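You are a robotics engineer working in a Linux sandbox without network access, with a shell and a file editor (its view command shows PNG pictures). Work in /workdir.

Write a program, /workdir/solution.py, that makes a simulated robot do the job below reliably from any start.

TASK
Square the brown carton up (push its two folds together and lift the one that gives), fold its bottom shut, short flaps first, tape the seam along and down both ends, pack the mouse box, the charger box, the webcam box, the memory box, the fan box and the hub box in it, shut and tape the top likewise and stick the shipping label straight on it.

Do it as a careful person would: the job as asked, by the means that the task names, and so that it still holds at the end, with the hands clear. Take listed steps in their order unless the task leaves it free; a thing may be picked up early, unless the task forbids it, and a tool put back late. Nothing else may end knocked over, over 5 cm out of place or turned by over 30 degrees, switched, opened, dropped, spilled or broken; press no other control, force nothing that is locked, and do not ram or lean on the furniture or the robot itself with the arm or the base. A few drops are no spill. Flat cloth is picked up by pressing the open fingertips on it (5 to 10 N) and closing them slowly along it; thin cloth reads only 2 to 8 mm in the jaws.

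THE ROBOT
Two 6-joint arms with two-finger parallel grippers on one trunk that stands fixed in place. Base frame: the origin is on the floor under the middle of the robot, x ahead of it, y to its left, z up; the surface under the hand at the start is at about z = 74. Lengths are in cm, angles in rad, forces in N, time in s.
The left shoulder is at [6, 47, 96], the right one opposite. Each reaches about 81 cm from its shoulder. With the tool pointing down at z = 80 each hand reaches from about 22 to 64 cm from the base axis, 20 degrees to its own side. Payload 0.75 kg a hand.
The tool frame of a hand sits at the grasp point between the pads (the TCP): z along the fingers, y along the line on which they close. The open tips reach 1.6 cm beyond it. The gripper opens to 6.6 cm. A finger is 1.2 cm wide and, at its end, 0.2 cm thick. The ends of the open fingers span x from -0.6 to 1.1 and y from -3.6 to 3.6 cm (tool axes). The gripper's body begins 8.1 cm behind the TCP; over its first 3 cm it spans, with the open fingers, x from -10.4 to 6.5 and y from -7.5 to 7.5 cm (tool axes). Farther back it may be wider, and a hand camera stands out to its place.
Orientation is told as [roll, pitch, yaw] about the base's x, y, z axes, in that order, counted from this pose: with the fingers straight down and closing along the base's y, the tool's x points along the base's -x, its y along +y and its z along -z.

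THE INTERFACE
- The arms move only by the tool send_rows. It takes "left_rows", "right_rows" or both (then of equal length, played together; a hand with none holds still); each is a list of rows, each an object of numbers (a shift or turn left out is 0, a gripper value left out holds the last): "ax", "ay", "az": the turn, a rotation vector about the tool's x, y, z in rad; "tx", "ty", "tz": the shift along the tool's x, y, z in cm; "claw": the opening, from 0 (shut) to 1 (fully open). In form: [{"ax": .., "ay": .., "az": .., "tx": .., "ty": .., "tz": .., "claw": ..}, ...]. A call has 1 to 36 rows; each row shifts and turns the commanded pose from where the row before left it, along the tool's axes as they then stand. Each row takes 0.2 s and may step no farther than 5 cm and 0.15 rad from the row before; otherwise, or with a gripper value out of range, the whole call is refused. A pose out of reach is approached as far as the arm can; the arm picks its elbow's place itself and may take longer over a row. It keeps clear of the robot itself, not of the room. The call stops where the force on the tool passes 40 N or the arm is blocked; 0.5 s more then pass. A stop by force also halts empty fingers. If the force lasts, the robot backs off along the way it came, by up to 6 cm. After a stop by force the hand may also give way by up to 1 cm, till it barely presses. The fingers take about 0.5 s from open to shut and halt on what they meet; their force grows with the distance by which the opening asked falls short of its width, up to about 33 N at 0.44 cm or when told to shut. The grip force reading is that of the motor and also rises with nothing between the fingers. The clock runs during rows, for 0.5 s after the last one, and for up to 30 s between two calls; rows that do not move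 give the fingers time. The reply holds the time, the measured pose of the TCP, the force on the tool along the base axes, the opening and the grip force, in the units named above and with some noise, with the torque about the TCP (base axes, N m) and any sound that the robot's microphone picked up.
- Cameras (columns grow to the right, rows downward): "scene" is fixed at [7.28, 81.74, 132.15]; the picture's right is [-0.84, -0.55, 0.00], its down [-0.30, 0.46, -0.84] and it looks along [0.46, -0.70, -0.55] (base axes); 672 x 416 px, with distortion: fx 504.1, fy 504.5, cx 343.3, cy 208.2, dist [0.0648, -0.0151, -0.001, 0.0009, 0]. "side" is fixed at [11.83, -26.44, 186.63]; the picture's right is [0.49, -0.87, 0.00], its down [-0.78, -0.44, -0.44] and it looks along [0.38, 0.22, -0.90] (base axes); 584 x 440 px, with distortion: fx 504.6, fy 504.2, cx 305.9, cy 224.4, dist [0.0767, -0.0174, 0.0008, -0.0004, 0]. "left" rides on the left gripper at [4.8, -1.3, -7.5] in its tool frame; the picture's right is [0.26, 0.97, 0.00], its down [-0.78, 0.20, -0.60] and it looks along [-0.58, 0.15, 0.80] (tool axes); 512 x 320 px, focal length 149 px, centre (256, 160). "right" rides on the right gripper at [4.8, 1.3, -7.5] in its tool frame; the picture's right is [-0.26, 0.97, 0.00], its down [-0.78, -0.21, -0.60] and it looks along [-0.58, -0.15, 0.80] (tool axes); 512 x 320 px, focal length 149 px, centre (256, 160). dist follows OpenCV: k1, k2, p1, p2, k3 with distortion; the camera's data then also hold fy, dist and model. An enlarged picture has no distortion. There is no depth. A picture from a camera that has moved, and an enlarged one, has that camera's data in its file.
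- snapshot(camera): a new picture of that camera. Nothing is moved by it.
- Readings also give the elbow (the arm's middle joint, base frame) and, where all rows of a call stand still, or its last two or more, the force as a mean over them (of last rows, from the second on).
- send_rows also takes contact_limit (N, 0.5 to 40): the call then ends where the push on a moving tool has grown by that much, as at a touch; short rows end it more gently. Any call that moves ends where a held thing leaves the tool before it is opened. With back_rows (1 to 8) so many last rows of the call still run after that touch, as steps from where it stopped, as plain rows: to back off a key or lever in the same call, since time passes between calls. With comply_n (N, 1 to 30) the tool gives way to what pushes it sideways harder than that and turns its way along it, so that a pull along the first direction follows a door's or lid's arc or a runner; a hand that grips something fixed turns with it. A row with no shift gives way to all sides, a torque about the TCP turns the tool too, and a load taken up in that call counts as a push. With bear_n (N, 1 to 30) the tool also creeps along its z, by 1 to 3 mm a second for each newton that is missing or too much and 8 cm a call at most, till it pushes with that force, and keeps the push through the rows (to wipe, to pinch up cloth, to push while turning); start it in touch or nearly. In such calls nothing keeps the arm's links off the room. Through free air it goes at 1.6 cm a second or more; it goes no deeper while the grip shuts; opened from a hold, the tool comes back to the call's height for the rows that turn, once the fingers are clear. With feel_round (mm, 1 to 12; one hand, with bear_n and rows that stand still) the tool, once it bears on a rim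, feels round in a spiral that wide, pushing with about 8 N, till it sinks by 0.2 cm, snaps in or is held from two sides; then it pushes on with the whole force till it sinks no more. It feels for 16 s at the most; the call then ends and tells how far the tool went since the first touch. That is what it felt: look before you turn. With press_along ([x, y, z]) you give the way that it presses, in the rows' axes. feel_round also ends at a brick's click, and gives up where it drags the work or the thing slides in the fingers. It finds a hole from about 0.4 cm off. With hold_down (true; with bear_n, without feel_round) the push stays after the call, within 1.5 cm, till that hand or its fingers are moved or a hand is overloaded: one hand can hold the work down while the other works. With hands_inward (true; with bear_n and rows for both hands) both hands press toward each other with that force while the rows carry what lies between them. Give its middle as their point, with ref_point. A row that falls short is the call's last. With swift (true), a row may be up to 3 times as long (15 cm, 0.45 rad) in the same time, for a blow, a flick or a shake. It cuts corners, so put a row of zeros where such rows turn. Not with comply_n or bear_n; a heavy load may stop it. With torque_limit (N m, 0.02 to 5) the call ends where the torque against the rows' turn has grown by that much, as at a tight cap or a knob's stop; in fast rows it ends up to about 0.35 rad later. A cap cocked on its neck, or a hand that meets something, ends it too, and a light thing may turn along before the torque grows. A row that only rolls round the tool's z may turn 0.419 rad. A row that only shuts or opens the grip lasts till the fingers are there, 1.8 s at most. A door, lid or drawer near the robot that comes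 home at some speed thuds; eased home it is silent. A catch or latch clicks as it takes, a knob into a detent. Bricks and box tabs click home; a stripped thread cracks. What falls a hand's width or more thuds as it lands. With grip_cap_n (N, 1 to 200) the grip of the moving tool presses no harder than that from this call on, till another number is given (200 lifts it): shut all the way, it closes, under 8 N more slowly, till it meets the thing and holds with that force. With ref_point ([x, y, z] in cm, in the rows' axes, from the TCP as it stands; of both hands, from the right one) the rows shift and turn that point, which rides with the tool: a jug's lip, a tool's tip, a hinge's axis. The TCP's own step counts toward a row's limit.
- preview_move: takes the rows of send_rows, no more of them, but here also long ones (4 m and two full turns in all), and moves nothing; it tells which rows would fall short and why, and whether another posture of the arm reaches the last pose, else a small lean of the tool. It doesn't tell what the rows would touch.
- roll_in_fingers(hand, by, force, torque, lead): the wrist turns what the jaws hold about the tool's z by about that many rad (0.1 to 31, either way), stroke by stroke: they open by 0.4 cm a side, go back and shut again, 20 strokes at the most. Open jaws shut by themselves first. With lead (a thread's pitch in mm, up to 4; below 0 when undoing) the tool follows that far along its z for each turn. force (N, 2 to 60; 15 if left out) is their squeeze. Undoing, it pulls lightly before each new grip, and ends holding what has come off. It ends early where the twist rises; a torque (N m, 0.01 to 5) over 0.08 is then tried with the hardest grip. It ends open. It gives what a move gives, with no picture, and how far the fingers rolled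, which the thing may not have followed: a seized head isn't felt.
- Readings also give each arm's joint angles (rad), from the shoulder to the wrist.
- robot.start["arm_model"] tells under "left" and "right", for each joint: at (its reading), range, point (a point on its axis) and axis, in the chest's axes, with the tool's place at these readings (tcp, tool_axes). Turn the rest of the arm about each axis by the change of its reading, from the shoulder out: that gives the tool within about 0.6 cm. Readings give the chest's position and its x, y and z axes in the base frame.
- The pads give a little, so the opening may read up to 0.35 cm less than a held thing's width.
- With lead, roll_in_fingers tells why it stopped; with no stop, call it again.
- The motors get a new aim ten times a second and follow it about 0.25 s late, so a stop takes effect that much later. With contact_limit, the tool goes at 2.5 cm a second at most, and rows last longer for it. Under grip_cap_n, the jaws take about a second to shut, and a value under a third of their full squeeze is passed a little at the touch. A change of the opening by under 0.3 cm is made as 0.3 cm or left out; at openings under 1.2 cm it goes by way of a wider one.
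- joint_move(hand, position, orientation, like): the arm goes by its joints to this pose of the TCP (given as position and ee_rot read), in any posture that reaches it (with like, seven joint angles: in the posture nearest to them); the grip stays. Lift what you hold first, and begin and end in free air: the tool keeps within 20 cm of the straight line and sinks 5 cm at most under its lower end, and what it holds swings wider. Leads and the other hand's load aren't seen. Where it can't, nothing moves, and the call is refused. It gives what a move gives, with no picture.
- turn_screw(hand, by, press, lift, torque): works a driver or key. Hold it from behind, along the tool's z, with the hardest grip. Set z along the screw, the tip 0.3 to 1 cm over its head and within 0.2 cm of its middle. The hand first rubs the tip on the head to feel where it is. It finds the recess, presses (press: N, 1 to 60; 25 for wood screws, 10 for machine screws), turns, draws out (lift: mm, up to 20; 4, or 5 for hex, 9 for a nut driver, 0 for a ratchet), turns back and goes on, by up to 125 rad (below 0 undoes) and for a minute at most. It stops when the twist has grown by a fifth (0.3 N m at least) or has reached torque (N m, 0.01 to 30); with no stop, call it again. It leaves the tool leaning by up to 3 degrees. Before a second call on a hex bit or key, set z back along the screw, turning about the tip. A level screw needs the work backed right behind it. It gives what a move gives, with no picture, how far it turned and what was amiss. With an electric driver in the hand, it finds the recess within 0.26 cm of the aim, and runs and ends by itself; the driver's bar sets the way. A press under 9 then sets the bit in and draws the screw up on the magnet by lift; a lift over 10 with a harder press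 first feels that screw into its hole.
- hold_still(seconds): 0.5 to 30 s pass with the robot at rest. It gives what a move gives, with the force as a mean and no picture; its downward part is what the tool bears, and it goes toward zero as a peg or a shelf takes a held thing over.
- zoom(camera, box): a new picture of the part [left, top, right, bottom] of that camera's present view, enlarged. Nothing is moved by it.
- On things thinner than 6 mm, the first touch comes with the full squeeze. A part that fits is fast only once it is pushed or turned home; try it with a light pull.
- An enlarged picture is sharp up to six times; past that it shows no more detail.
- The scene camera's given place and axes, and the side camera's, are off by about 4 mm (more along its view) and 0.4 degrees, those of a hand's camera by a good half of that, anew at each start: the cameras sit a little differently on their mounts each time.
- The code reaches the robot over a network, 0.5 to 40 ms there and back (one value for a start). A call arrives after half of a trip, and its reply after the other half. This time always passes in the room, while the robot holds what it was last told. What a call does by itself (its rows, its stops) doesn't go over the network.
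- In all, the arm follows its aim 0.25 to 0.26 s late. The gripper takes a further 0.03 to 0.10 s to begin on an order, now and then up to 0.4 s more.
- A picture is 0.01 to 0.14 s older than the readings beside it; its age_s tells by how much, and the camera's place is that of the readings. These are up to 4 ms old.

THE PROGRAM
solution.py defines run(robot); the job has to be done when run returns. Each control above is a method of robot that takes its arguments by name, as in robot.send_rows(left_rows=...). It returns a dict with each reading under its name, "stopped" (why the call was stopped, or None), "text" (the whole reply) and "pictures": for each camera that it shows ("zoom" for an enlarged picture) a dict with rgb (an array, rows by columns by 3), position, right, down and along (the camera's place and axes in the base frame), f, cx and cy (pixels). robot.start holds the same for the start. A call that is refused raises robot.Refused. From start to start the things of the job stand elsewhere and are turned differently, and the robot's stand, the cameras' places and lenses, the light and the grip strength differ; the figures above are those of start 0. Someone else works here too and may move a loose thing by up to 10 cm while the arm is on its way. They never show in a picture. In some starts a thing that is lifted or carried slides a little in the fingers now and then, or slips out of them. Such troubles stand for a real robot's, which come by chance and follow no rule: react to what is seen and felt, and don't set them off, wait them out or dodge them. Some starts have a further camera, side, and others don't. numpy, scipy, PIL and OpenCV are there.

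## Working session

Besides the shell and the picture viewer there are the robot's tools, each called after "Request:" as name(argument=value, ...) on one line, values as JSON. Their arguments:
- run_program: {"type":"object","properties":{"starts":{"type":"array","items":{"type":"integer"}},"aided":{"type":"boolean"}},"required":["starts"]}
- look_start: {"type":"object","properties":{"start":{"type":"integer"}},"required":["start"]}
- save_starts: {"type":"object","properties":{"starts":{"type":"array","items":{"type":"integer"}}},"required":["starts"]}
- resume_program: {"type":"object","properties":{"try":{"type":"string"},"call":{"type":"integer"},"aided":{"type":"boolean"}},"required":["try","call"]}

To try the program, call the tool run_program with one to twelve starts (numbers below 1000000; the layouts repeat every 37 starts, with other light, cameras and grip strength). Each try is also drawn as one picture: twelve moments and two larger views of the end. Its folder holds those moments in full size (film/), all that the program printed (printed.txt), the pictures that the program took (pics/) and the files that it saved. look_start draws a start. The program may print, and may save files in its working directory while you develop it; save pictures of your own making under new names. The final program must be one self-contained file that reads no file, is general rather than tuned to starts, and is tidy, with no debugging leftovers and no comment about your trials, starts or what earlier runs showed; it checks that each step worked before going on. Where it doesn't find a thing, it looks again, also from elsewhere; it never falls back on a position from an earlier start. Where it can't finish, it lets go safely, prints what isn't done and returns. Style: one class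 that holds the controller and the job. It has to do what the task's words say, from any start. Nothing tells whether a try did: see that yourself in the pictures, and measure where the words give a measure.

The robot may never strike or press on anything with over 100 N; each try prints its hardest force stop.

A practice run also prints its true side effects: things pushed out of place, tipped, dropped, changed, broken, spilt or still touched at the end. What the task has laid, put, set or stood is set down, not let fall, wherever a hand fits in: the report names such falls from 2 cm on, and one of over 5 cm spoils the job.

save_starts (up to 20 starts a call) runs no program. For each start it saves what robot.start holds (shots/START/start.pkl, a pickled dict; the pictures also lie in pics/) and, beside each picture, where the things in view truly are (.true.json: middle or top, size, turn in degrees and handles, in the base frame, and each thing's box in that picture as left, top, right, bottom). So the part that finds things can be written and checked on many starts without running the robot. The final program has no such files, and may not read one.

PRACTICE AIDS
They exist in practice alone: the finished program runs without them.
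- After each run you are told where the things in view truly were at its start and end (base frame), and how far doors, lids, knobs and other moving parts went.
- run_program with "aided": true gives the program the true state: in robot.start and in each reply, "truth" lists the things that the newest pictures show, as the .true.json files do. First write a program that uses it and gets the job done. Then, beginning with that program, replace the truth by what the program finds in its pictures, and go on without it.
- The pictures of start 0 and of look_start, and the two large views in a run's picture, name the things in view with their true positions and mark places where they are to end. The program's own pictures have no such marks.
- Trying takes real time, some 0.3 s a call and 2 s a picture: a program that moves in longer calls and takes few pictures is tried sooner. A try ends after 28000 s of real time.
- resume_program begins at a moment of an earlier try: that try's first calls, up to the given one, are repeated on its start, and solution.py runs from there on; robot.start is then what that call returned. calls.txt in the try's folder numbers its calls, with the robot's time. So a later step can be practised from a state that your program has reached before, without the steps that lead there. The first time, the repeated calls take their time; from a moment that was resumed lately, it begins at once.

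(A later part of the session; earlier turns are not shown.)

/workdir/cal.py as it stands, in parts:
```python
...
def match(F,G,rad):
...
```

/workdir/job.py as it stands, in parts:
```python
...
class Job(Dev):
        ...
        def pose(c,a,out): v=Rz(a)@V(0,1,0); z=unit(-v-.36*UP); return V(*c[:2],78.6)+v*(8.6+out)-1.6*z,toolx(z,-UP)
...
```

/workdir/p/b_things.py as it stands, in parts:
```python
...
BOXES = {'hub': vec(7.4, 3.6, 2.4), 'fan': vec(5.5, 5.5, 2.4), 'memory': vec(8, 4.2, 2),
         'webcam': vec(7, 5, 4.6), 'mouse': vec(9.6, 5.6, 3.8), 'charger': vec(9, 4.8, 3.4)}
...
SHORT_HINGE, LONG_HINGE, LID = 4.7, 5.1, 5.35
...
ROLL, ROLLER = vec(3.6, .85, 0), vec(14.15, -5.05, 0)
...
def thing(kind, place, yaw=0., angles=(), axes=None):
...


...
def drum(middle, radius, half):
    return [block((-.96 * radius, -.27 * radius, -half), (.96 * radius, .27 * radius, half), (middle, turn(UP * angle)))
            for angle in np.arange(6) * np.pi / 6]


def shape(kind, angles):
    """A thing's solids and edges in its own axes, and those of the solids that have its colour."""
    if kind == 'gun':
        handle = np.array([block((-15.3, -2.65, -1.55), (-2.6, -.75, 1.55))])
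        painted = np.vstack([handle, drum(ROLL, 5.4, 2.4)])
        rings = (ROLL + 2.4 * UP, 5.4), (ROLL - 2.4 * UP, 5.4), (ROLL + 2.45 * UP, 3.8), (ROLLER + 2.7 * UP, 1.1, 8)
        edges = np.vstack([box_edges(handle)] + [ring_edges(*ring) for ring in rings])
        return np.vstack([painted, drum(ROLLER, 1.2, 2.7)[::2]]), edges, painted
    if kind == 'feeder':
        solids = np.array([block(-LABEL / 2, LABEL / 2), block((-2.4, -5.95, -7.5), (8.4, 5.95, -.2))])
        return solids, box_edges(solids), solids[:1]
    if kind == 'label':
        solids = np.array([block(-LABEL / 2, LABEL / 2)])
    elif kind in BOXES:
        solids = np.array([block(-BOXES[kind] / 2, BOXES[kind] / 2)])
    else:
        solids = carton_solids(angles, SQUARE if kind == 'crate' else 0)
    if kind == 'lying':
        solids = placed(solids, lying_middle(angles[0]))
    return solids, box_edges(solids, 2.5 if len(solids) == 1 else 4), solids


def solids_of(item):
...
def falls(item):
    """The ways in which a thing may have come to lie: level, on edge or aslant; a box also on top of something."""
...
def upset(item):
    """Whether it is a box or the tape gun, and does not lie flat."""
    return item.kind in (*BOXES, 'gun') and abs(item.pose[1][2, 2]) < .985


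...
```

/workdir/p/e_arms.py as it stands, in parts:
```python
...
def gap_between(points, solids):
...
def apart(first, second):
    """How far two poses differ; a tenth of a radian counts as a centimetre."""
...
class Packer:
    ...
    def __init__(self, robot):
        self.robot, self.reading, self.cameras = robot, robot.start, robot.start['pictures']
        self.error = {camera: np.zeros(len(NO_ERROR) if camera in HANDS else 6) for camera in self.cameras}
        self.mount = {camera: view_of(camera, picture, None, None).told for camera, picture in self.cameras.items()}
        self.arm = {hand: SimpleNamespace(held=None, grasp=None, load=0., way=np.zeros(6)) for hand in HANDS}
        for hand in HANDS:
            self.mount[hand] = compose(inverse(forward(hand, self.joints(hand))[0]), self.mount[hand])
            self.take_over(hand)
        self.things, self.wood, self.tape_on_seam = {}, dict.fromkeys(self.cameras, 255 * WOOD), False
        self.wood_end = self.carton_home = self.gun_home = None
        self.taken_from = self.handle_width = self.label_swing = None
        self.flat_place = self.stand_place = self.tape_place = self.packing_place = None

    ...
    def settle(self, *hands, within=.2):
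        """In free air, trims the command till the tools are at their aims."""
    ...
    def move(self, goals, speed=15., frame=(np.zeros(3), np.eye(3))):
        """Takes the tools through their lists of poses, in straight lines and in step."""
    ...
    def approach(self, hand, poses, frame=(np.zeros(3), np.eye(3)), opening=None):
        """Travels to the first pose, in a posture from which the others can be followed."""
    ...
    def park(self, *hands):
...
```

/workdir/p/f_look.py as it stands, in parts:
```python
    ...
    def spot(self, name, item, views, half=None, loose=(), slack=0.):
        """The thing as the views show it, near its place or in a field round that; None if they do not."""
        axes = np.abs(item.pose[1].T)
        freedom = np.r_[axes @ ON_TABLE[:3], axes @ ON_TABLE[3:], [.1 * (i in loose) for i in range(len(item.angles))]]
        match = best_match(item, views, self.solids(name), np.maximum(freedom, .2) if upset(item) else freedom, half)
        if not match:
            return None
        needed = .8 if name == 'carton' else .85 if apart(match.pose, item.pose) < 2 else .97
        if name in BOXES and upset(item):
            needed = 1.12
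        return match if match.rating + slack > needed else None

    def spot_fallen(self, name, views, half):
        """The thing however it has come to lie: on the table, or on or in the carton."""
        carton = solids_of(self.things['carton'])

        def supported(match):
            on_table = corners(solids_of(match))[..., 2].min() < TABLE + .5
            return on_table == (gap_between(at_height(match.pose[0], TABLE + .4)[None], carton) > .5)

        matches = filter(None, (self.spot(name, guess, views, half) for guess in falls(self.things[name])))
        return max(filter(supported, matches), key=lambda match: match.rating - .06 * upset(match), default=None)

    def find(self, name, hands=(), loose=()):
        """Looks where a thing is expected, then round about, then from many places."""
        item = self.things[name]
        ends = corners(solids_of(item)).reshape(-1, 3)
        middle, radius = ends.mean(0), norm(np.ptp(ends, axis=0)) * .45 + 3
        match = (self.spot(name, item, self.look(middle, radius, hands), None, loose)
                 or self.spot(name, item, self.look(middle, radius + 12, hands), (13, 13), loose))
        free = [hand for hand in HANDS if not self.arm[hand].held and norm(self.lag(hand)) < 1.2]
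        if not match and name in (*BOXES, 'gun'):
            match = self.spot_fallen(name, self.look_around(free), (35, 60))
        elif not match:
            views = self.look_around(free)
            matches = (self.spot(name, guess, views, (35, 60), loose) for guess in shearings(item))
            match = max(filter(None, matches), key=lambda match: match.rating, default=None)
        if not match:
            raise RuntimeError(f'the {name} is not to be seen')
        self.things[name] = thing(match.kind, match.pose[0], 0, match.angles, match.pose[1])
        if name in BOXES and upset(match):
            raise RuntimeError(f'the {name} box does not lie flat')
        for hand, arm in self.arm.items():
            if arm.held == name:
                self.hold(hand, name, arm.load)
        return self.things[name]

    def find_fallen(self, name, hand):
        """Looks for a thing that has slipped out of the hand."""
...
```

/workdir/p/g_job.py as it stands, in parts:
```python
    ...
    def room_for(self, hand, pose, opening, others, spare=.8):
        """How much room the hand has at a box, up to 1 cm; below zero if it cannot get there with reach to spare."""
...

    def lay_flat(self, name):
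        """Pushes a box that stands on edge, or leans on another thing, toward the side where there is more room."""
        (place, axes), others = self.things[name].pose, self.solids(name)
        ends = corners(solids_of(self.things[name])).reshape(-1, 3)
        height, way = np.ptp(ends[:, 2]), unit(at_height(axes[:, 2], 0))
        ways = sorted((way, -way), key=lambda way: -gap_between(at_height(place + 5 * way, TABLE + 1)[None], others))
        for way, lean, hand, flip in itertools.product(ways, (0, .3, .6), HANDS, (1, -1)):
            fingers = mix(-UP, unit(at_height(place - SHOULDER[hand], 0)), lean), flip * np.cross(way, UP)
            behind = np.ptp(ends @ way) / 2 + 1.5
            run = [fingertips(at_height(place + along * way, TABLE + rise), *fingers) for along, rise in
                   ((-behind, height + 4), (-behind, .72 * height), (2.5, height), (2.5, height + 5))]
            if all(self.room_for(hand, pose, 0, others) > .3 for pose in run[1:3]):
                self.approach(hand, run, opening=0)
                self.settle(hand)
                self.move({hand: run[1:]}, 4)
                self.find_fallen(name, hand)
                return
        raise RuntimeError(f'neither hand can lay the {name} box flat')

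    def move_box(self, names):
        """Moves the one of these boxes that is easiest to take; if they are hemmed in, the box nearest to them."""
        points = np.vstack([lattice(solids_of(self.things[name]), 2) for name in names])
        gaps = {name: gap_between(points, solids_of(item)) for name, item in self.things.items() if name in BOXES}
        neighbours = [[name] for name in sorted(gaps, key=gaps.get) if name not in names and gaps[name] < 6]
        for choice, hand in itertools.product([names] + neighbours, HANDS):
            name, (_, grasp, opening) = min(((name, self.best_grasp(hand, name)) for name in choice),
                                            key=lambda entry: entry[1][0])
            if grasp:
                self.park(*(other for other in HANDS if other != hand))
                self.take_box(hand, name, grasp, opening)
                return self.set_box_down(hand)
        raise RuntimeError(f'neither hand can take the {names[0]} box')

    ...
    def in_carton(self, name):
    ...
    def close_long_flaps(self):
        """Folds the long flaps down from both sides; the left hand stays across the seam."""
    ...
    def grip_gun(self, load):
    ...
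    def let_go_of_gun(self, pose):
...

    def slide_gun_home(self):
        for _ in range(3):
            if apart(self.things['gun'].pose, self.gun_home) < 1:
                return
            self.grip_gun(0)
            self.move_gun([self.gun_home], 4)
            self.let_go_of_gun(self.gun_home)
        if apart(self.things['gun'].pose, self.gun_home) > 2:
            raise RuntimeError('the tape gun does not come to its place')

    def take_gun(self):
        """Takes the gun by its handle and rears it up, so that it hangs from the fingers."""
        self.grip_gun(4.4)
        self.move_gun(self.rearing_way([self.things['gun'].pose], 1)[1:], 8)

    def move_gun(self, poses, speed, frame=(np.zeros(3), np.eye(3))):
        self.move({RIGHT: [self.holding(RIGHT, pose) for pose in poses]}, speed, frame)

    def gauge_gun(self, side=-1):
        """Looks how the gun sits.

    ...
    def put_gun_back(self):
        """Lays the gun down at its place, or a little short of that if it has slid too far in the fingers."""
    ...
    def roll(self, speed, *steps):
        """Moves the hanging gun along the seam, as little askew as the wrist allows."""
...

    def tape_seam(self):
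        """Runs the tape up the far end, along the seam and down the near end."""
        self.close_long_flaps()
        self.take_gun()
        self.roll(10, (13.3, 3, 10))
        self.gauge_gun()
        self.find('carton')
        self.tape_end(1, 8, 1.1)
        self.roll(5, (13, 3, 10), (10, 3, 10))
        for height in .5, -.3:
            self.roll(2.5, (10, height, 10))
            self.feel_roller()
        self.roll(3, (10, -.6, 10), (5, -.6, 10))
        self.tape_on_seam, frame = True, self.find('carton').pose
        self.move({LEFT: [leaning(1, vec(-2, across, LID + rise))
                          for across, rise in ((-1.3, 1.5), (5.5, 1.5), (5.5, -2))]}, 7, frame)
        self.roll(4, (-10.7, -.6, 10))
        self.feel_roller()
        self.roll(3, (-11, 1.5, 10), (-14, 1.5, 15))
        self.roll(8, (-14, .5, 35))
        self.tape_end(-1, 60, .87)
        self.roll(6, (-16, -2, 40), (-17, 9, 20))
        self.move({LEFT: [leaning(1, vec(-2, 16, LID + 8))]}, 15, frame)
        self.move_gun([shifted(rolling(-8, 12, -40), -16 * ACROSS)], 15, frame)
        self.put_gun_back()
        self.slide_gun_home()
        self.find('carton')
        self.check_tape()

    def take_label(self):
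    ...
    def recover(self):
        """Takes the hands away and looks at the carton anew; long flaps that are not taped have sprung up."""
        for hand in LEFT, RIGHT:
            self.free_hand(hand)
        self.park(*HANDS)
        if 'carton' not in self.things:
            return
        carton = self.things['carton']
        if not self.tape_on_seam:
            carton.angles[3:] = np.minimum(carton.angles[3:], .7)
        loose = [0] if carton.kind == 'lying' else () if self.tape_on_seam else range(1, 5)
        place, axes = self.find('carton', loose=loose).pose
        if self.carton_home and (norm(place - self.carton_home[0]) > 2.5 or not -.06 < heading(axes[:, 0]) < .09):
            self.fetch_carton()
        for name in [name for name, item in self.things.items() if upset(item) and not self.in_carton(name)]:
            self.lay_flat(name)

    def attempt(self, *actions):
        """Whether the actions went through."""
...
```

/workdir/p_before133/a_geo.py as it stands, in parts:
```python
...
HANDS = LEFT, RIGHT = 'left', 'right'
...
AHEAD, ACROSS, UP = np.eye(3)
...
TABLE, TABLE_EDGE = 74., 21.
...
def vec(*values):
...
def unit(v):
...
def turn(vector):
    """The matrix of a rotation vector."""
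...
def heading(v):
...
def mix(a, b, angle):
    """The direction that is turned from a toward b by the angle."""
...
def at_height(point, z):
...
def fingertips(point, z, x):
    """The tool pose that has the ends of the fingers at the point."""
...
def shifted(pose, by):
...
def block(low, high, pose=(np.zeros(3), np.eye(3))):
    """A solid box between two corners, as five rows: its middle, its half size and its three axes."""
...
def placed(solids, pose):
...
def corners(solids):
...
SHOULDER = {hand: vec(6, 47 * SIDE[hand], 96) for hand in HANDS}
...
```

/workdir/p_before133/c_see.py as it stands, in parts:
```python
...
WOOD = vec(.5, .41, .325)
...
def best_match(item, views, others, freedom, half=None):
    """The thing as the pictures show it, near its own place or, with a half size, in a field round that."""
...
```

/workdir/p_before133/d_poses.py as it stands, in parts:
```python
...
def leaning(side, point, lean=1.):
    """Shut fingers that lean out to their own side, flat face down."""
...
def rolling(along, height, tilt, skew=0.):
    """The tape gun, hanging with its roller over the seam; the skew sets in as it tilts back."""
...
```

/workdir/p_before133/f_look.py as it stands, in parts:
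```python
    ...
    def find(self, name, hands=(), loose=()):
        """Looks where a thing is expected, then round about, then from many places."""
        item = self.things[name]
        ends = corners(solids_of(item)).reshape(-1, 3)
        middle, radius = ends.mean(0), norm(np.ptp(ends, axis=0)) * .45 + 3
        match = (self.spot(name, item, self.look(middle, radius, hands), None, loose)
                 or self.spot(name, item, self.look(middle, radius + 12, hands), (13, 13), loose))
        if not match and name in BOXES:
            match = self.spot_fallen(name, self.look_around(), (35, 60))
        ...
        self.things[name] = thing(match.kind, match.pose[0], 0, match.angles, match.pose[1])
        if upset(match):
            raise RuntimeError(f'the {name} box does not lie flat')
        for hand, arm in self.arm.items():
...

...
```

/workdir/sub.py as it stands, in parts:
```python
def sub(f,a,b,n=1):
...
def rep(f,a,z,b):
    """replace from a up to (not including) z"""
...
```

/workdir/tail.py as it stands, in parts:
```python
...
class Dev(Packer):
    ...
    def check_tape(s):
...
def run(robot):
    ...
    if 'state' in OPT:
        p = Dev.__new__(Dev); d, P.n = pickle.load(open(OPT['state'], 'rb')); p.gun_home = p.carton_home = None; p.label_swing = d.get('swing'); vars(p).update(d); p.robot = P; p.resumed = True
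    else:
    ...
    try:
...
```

```bash
cd /workdir && PYTHONPATH=. python3 - <<'E'
from sub import *
rep('f', '    def spot_fallen(self', '    def find(self', '''    def spot_fallen(self, name, views, half):
        """The thing however it has come to lie: on the table, or on or in the carton."""
        carton, slack = solids_of(self.things['carton']), 0 if name in BOXES else .12

        def likely(match):
            on_table = corners(solids_of(match))[..., 2].min() < TABLE + .5
            beside_carton = gap_between(at_height(match.pose[0], TABLE + .4)[None], carton) > .5
            return on_table == beside_carton and (name in BOXES or match.colour > .2)

        matches = filter(None, (self.spot(name, guess, views, half, slack=slack) for guess in falls(self.things[name])))
        return max(filter(likely, matches), key=lambda match: match.rating - .06 * upset(match), default=None)

''')
rep('g', '    def lay_flat(self', '    def move_box(self', '''    def lay_flat(self, name):
        """Pushes over a box that stands on edge, to the side where there is more room, or the gun onto its plate."""
        (place, axes), others = self.things[name].pose, self.solids(name)
        solids, way = solids_of(self.things[name]), -unit(at_height(axes[:, 2], 0))
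        ways = sorted((way, -way), key=lambda way: -gap_between(at_height(place + 5 * way, TABLE + 1)[None], others))
        if name == 'gun':
            place, solids, ways = place + axes @ ROLL, placed(TAPE_ROLL, (place, axes)), [way]
        ends = corners(solids).reshape(-1, 3)
        height, behind = np.ptp(ends[:, 2]), np.ptp(ends @ way) / 2 + 1.5
        beyond = max(2.5, height / 2)
        for way, lean, hand, flip in itertools.product(ways, (0, .3, .6), HANDS, (1, -1)):
            fingers = mix(-UP, unit(at_height(place - SHOULDER[hand], 0)), lean), flip * np.cross(way, UP)
            run = [fingertips(at_height(place + along * way, TABLE + rise), *fingers) for along, rise in
                   ((-behind, height + 4), (-behind, .72 * height), (beyond, height), (beyond, height + 5))]
            if all(self.room_for(hand, pose, 0, others) > .3 for pose in run[1:3]):
                self.approach(hand, run, opening=0)
                self.settle(hand)
                self.move({hand: run[1:]}, 4)
                return self.find_fallen(name, hand)
        raise RuntimeError(f'neither hand can lay the {name} flat')

''')
sub('b', '''def shape(kind, angles):''', '''TAPE_ROLL = drum(ROLL, 5.4, 2.4)


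def shape(kind, angles):''')
sub('b', '''    return [block((-.96 * radius, -.27 * radius, -half), (.96 * radius, .27 * radius, half), (middle, turn(UP * angle)))
            for angle in np.arange(6) * np.pi / 6]''', '''    corner = vec(.96 * radius, .27 * radius, half)
    return np.array([block(-corner, corner, (middle, turn(UP * angle))) for angle in np.arange(6) * np.pi / 6])''')
sub('b', "np.vstack([handle, drum(ROLL, 5.4, 2.4)])", "np.vstack([handle, TAPE_ROLL])")
rep('g', '    def slide_gun_home(self', '    def take_gun(self', '''    def slide_gun_home(self):
        """Lines the gun up behind its place and slides it there; if it has fallen on its rim, it is tipped over first."""
        home, home_axes = self.gun_home
        for _ in range(4):
            place, axes = self.things['gun'].pose
            if apart((place, axes), self.gun_home) < 1:
                return
            if axes[2, 2] < .7:
                self.lay_flat('gun')
                continue
            self.grip_gun(0)
            (place, axes), (home, home_axes) = self.things['gun'].pose, self.gun_home
            lined_up = turn(UP * (heading(home_axes[:, 0]) - heading(axes[:, 0]))) @ axes
            way = [(vec(x, home[1], place[2]), lined_up) for x in (min(place[0], home[0]), home[0])]
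            self.move_gun(way + [self.gun_home], 4)
            self.let_go_of_gun(self.gun_home)
        if apart(self.things['gun'].pose, self.gun_home) > 2:
            raise RuntimeError('the tape gun does not come to its place')

'''.replace("        home, home_axes = self.gun_home\n", "").replace("""            place, axes = self.things['gun'].pose
            if apart((place, axes), self.gun_home) < 1:
                return
            if axes[2, 2] < .7:""", """            if apart(self.things['gun'].pose, self.gun_home) < 1:
                return
            if self.things['gun'].pose[1][2, 2] < .7:""").replace('"""Lines the gun up behind its place and slides it there; if it has fallen on its rim, it is tipped over first."""', '"""Lines the gun up behind its place and slides it there; one that stands on its rim is tipped over first."""'))
sub('g', '''    def tape_seam(self):
        """Runs the tape up the far end, along the seam and down the near end."""
        self.close_long_flaps()
        self.take_gun()
        self.roll(10''', '''    def run_tape(self):
        """Runs the tape up the far end, along the seam and down the near end."""
        self.roll(10''')
sub('g', '''        self.move({LEFT: [leaning(1, vec(-2, 16, LID + 8))]}, 15, frame)
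        self.move_gun([shifted(rolling(-8, 12, -40), -16 * ACROSS)], 15, frame)
        self.put_gun_back()
        self.slide_gun_home()
        self.find('carton')
        self.check_tape()
''', '''        self.tape_cut = True
        self.move({LEFT: [leaning(1, vec(-2, 16, LID + 8))]}, 15, frame)
        self.move_gun([shifted(rolling(-8, 12, -40), -16 * ACROSS)], 15, frame)

    def tape_seam(self):
        if not self.tape_cut:
            self.close_long_flaps()
            self.take_gun()
            self.run_tape()
            self.put_gun_back()
        self.slide_gun_home()
        self.find('carton')
        self.tape_cut = False
        self.check_tape()
''')
sub('e', '''        self.things, self.wood, self.tape_on_seam = {}, dict.fromkeys(self.cameras, 255 * WOOD), False
''', '''        self.things, self.wood = {}, dict.fromkeys(self.cameras, 255 * WOOD)
        self.tape_on_seam = self.tape_cut = False
''')
sub('g', '''        if 'carton' not in self.things:
            return
        carton = self.things['carton']''', '''        if not self.gun_home:
            return
        carton = self.things['carton']''')
sub('g', '''        for name in [name for name, item in self.things.items() if upset(item) and not self.in_carton(name)]:
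            self.lay_flat(name)
''', '''        for name in BOXES:
            if name in self.things and upset(self.things[name]) and not self.in_carton(name):
                self.lay_flat(name)
        self.slide_gun_home()
        self.park(RIGHT)
''')
E
sed -i 's/p.gun_home = p.carton_home = None;/p.gun_home = p.carton_home = None; p.tape_cut = False;/' tail.py
grep -n "def heading" -A3 p/a_geo.py; grep -n "^PLATFORM" -A3 p/a_geo.py; grep -n "def find_fallen" -A14 p/f_look.py
```

```text
54:def heading(v):
55-    return np.arctan2(v[1], v[0])
56-
57-
232:PLATFORM = np.array([block((-30, -62, 80), (18, 62, 83.3))]
233-                    + [block((-1, 40 * side, 83), (13, 54 * side, 100)) for side in (-1, 1)])
234-
235-
98:    def find_fallen(self, name, hand):
99-        """Looks for a thing that has slipped out of the hand."""
100-        self.things[name] = falls(self.things[name])[0]
101-        place = self.things[name].pose[0]
102-        views = self.look(place, 20, [hand], fixed=False)
103-        for way in (-ACROSS, ACROSS, AHEAD) if name == 'gun' else ():
104-            views += self.peer(hand, [place + out * way + rise * UP for out in (16, 8) for rise in (26, 34)], place, 26)
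105-        self.park(hand)
106-        match = self.spot_fallen(name, views + self.look(place, 22), (14, 14))
107-        if match:
108-            self.things[name] = thing(name, match.pose[0], axes=match.pose[1])
109-
110-    def hover(self, name, runs, opening=None):
111-        """Brings the hands to the first of their poses at a thing, and makes sure that it is there."""
112-        for _ in range(4):
```

```bash
cd /workdir && PYTHONPATH=. python3 - <<'E'
from sub import *
sub('b', '''    """Whether it is a box or the tape gun, and does not lie flat."""
    return item.kind in (*BOXES, 'gun') and abs(item.pose[1][2, 2]) < .985''', '''    """Whether it is a box that does not lie flat, or the tape gun on its rim."""
    return abs(item.pose[1][2, 2]) < (.985 if item.kind in BOXES else .7 if item.kind == 'gun' else 0)''')
sub('f', "        if name in BOXES and upset(match):\n            raise RuntimeError(f'the {name} box does not lie flat')", "        if upset(match):\n            raise RuntimeError(f'the {name} does not lie flat')")
sub('f', '''        match = best_match(item, views, self.solids(name), np.maximum(freedom, .2) if upset(item) else freedom, half)
''', '''        aslant = name != 'carton' and axes[2, 2] < .985
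        match = best_match(item, views, self.solids(name), np.maximum(freedom, .2 * aslant), half)
''')
sub('f', '''            self.things[name] = thing(name, match.pose[0], axes=match.pose[1])
''', '''            self.things[name] = thing(name, match.pose[0], axes=match.pose[1])
        elif name == 'gun':
            self.find(name)
''')
sub('g', '''                return self.find_fallen(name, hand)
        raise RuntimeError(f'neither hand can lay the {name} flat')''', '''                self.find_fallen(name, hand)
                break
        if upset(self.things[name]):
            raise RuntimeError(f'the {name} cannot be laid flat')''')
sub('g', '''            if self.things['gun'].pose[1][2, 2] < .7:
                self.lay_flat('gun')
                continue
''', '')
sub('g', '''slides it there; one that stands on its rim is tipped over first."""
        for _ in range(4):''', '''slides it there."""
        for _ in range(3):''')
sub('g', '''        for name in BOXES:
            if name in self.things and upset(self.things[name]) and not self.in_carton(name):
                self.lay_flat(name)
''', '''        for name in [name for name, item in self.things.items() if upset(item) and not self.in_carton(name)]:
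            self.lay_flat(name)
''')
E
cat > x/rec1.py <<'E'
s.tape_cut = True
s.attempt(s.recover) or s.attempt(s.recover)
E
./build v=0 state=/workdir/runs/132_start435/e353.pkl from=5 to=6 pre=rec1 keep=1 tries=2
```

```text
(no output)
```

Request:
resume_program(try="132_start435", call=353, aided=true)

```text
start 435: the program ran to its end; ended at 724 s after 51 calls; force stops 1, the hardest at 40 N; side effects: none; picture: runs/137_start435/film.png
truly, at the start (base frame, cm): brown carton middle [47.4, 8.8, 74.2], turned -98.0 degrees; mouse box middle [40.0, 28.1, 75.9], turned -119.0 degrees; brown carton inside top [42.9, 9.4, 82.3], turned -98.0 degrees; charger box middle [29.3, 25.0, 75.7], turned 173.0 degrees; webcam box middle [64.3, 20.5, 76.3], turned 125.0 degrees; memory box middle [31.8, 48.2, 75.0], turned -36.0 degrees; fan box middle [64.6, 10.6, 75.2], turned 151.0 degrees; hub box middle [54.6, 27.8, 75.2], turned -88.0 degrees; shipping label middle [63.7, -44.0, 81.5], turned -117.0 degrees; brown carton back bottom flap middle [36.1, -5.8, 75.1], turned to 0.0 degrees (shut 90.0, open 0.0); brown carton right bottom flap middle [36.1, -8.9, 74.5], turned to -0.0 degrees (shut 90.0, open 0.0); brown carton back wall middle [45.2, -7.1, 75.1], turned to 178.0 degrees (shut 90.0, open 0.0); brown carton front bottom flap middle [38.3, 10.0, 74.2], turned to 0.0 degrees (shut 90.0, open 0.0); brown carton left bottom flap middle [39.1, 12.9, 74.8], turned to 0.0 degrees (shut 90.0, open 0.0); brown carton left wall middle [47.8, 11.8, 74.8], turned to 2.0 degrees (shut 90.0, open 0.0); brown carton left top flap middle [56.4, 10.6, 74.8], turned to 0.0 degrees (shut 90.0, open 0.0)
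truly, at the end (base frame, cm): brown carton middle [34.8, -10.8, 87.1], turned -11.0 degrees; mouse box middle [51.8, 58.4, 75.9], turned 60.0 degrees; brown carton inside top [36.4, -2.7, 91.6], turned -11.0 degrees; charger box middle [51.7, 49.4, 75.7], turned 59.0 degrees; webcam box middle [32.3, 60.1, 76.3], turned 150.0 degrees; memory box middle [31.8, 48.2, 75.0], turned -36.0 degrees; fan box middle [47.4, 42.0, 75.2], turned -90.0 degrees; hub box middle [39.8, 55.5, 75.2], turned -90.0 degrees; shipping label middle [63.7, -44.0, 81.5], turned -117.0 degrees; red tape gun middle [42.1, -27.3, 76.9], turned 1.0 degrees
truly, parts that move: brown carton back bottom flap turns from 90 (shut) to 0 (open) degrees: 0 at the start, 0 to 89.9 on the way, 89.9 at the end; brown carton right bottom flap turns from 90 (shut) to 0 (open) degrees: -0 at the start, -0 to 89.9 on the way, 89.9 at the end; brown carton back wall turns from 90 (shut) to 0 (open) degrees: 178 at the start, 88.9 to 178 on the way, 88.9 at the end; brown carton front bottom flap turns from 90 (shut) to 0 (open) degrees: 0 at the start, 0 to 90.2 on the way, 90.2 at the end; brown carton left bottom flap turns from 90 (shut) to 0 (open) degrees: 0 at the start, 0 to 89.9 on the way, 89.9 at the end; brown carton left wall turns from 90 (shut) to 0 (open) degrees: 2 at the start, 2 to 91.1 on the way, 91.1 at the end; brown carton left top flap turns from 90 (shut) to 0 (open) degrees: 0 at the start, 0 to 0 on the way, 0 at the end; brown carton front top flap turns from 90 (shut) to 0 (open) degrees: 0.3 at the start, 0.3 to 0.3 on the way, 0.3 at the end
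Trouble: the arm stopped short (stopped in row 35 (right hand): the force on the tool passed its limit at 40 N (the readings are from after the stop); the commanded pose is now the measured one)
```

```bash
cd /workdir && grep -v "MISS" runs/137_start435/log.txt | cut -c1-170
```

```text
RECOVER 353
   360 gauge gun slid [0. 0. 0.] [0. 0. 0.] w 2.19 | err [ 1.91 -4.99  1.52] -47.4 tilt 99 | gauge_gun:2007 put_gun_back:2012 free_hand:2231
  STOPPED 361 stopped in row 35 (right hand): the force on the tool passed its limit at 40 N (the readings are from after the stop); the commanded pose is now the measure
ERROR rec 361 RuntimeError('the arm stopped short (stopped in row 35 (right hand): the force on the tool passed its limit at 40 N (the readings are from after the stop); 
RECOVER 361
   368 gauge gun slid [ 0.11  0.15 -0.45] [ 0.2 -3.2  0.7] w 2.18 | err [ 0.83 -3.06  0.7 ] -88.7 tilt 122 | gauge_gun:2007 put_gun_back:2012 free_hand:2231
   373 spot gun gun [ 44.47 -27.48  76.9 ] yaw 2.9 q0.95 c0.19 moved 1.7 | err [0.87 0.32 0.  ] 0.9 tilt 0 | let_go_of_gun:1973 put_gun_back:2015 free_hand:2231
   379 spot carton tube [37.43 -3.14 87.1 ] yaw -10.5 [-2. 90. 90. 90. 90.] q0.83 c0.58 moved 4.6 | err [ 1.47 -0.41  0.  ] 0.5 frb=90 frt=0 leb=90 rib=90 rit=0 riw=91 | 
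   382 spot gun gun [ 44.45 -27.45  76.9 ] yaw 2.9 q0.95 c0.16 moved 0.0 | err [0.85 0.35 0.  ] 0.9 tilt 0 | hover:1305 close_in:1313 grip_gun:1958
   385 spot gun gun [ 44.45 -27.45  76.9 ] yaw 2.8 q0.97 c0.21 moved 0.0 | err [0.85 0.35 0.  ] 0.8 tilt 0 | close_in:1316 grip_gun:1958 slide_gun_home:1980
   392 spot gun gun [ 43.04 -26.85  76.9 ] yaw 1.0 q0.93 c0.23 moved 0.2 | err [0.94 0.45 0.  ] 0.0 tilt 0 | let_go_of_gun:1973 slide_gun_home:1985 recover:2279
STEP 5 shut and tape the bottom  call 393 t 692 real 67
   394 spot carton tube [37.31 -3.13 87.1 ] yaw -10.9 [-2. 90. 90. 90. 90.] q0.82 c0.22 moved 0.1 | err [ 1.31 -0.39  0.  ] 0.1 frb=90 frt=0 leb=90 let=0 rib=90 rit=0 riw
   tape [0.09 0.1  0.16 0.37 0.37 0.37 0.2  0.21 0.21 0.21 0.21 0.21 0.25 0.26 0.26 0.29 0.31]
END call 404 t 724 real 88
```

```bash
cd /workdir; ls; wc -l p/*.py; cat build
```

```text
__pycache__
an1.py
an1b.py
an2.py
an3.py
an4.py
an5.py
build
cal.py
cal2.py
cal3.py
camerr.py
des2.py
design.py
dev.py
dry.py
dry2.py
dryall
gg.py
grasp.py
job.py
joints.txt
kin.py
lay.py
lays.py
lg
lib0.py
ln
log.txt
m.py
mkx.py
mont.py
off.py
ortho.py
p
p_before130
p_before133
pic.py
pics
px
reach.py
runs
s_flap.py
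s_tape.py
s_turn.py
shots
sl
sm
solution.py
st
start0
sub.py
t1.py
t2.py
t_cal.py
t_col.py
t_sur.py
t_tab.py
tail.py
tl
tm
tr.py
tr2.py
v
ver.py
x
   249 p/a_geo.py
   108 p/b_things.py
   344 p/c_see.py
   168 p/d_poses.py
   316 p/e_arms.py
   201 p/f_look.py
   914 p/g_job.py
  2300 total
#!/usr/bin/env python3
"""./build [final] [run=069_start4 from=3] [to=5] [keep=1] [stop=N] [pre=code]"""
import sys,glob,pickle,re
src=''.join(open(f).read().rstrip('\n')+'\n\n\n' for f in sorted(glob.glob('/workdir/p/[a-z]_*.py')))
src=re.sub(r'\n\n\n(    # -----)',r'\n\n\1',src).rstrip('\n')+'\n'
O={}
for a in sys.argv[1:]:
    k,_,v=a.partition('='); O[k]=int(v) if v.isdigit() else v
if 'final' not in O:
    if 'run' in O:
        O['state']='/workdir/runs/%s/s%d.pkl'%(O['run'],O['from']); print('resume',O['run'],'call',pickle.load(open(O['state'],'rb'))[1])
    if 'tries' in O: src=re.sub(r'RETRIES = \d+','RETRIES = %d'%O['tries'],src)
    src+=open('/workdir/tail.py').read()+'OPT = %r\n'%O
compile(src,'solution.py','exec'); open('/workdir/solution.py','w').write(src)
```

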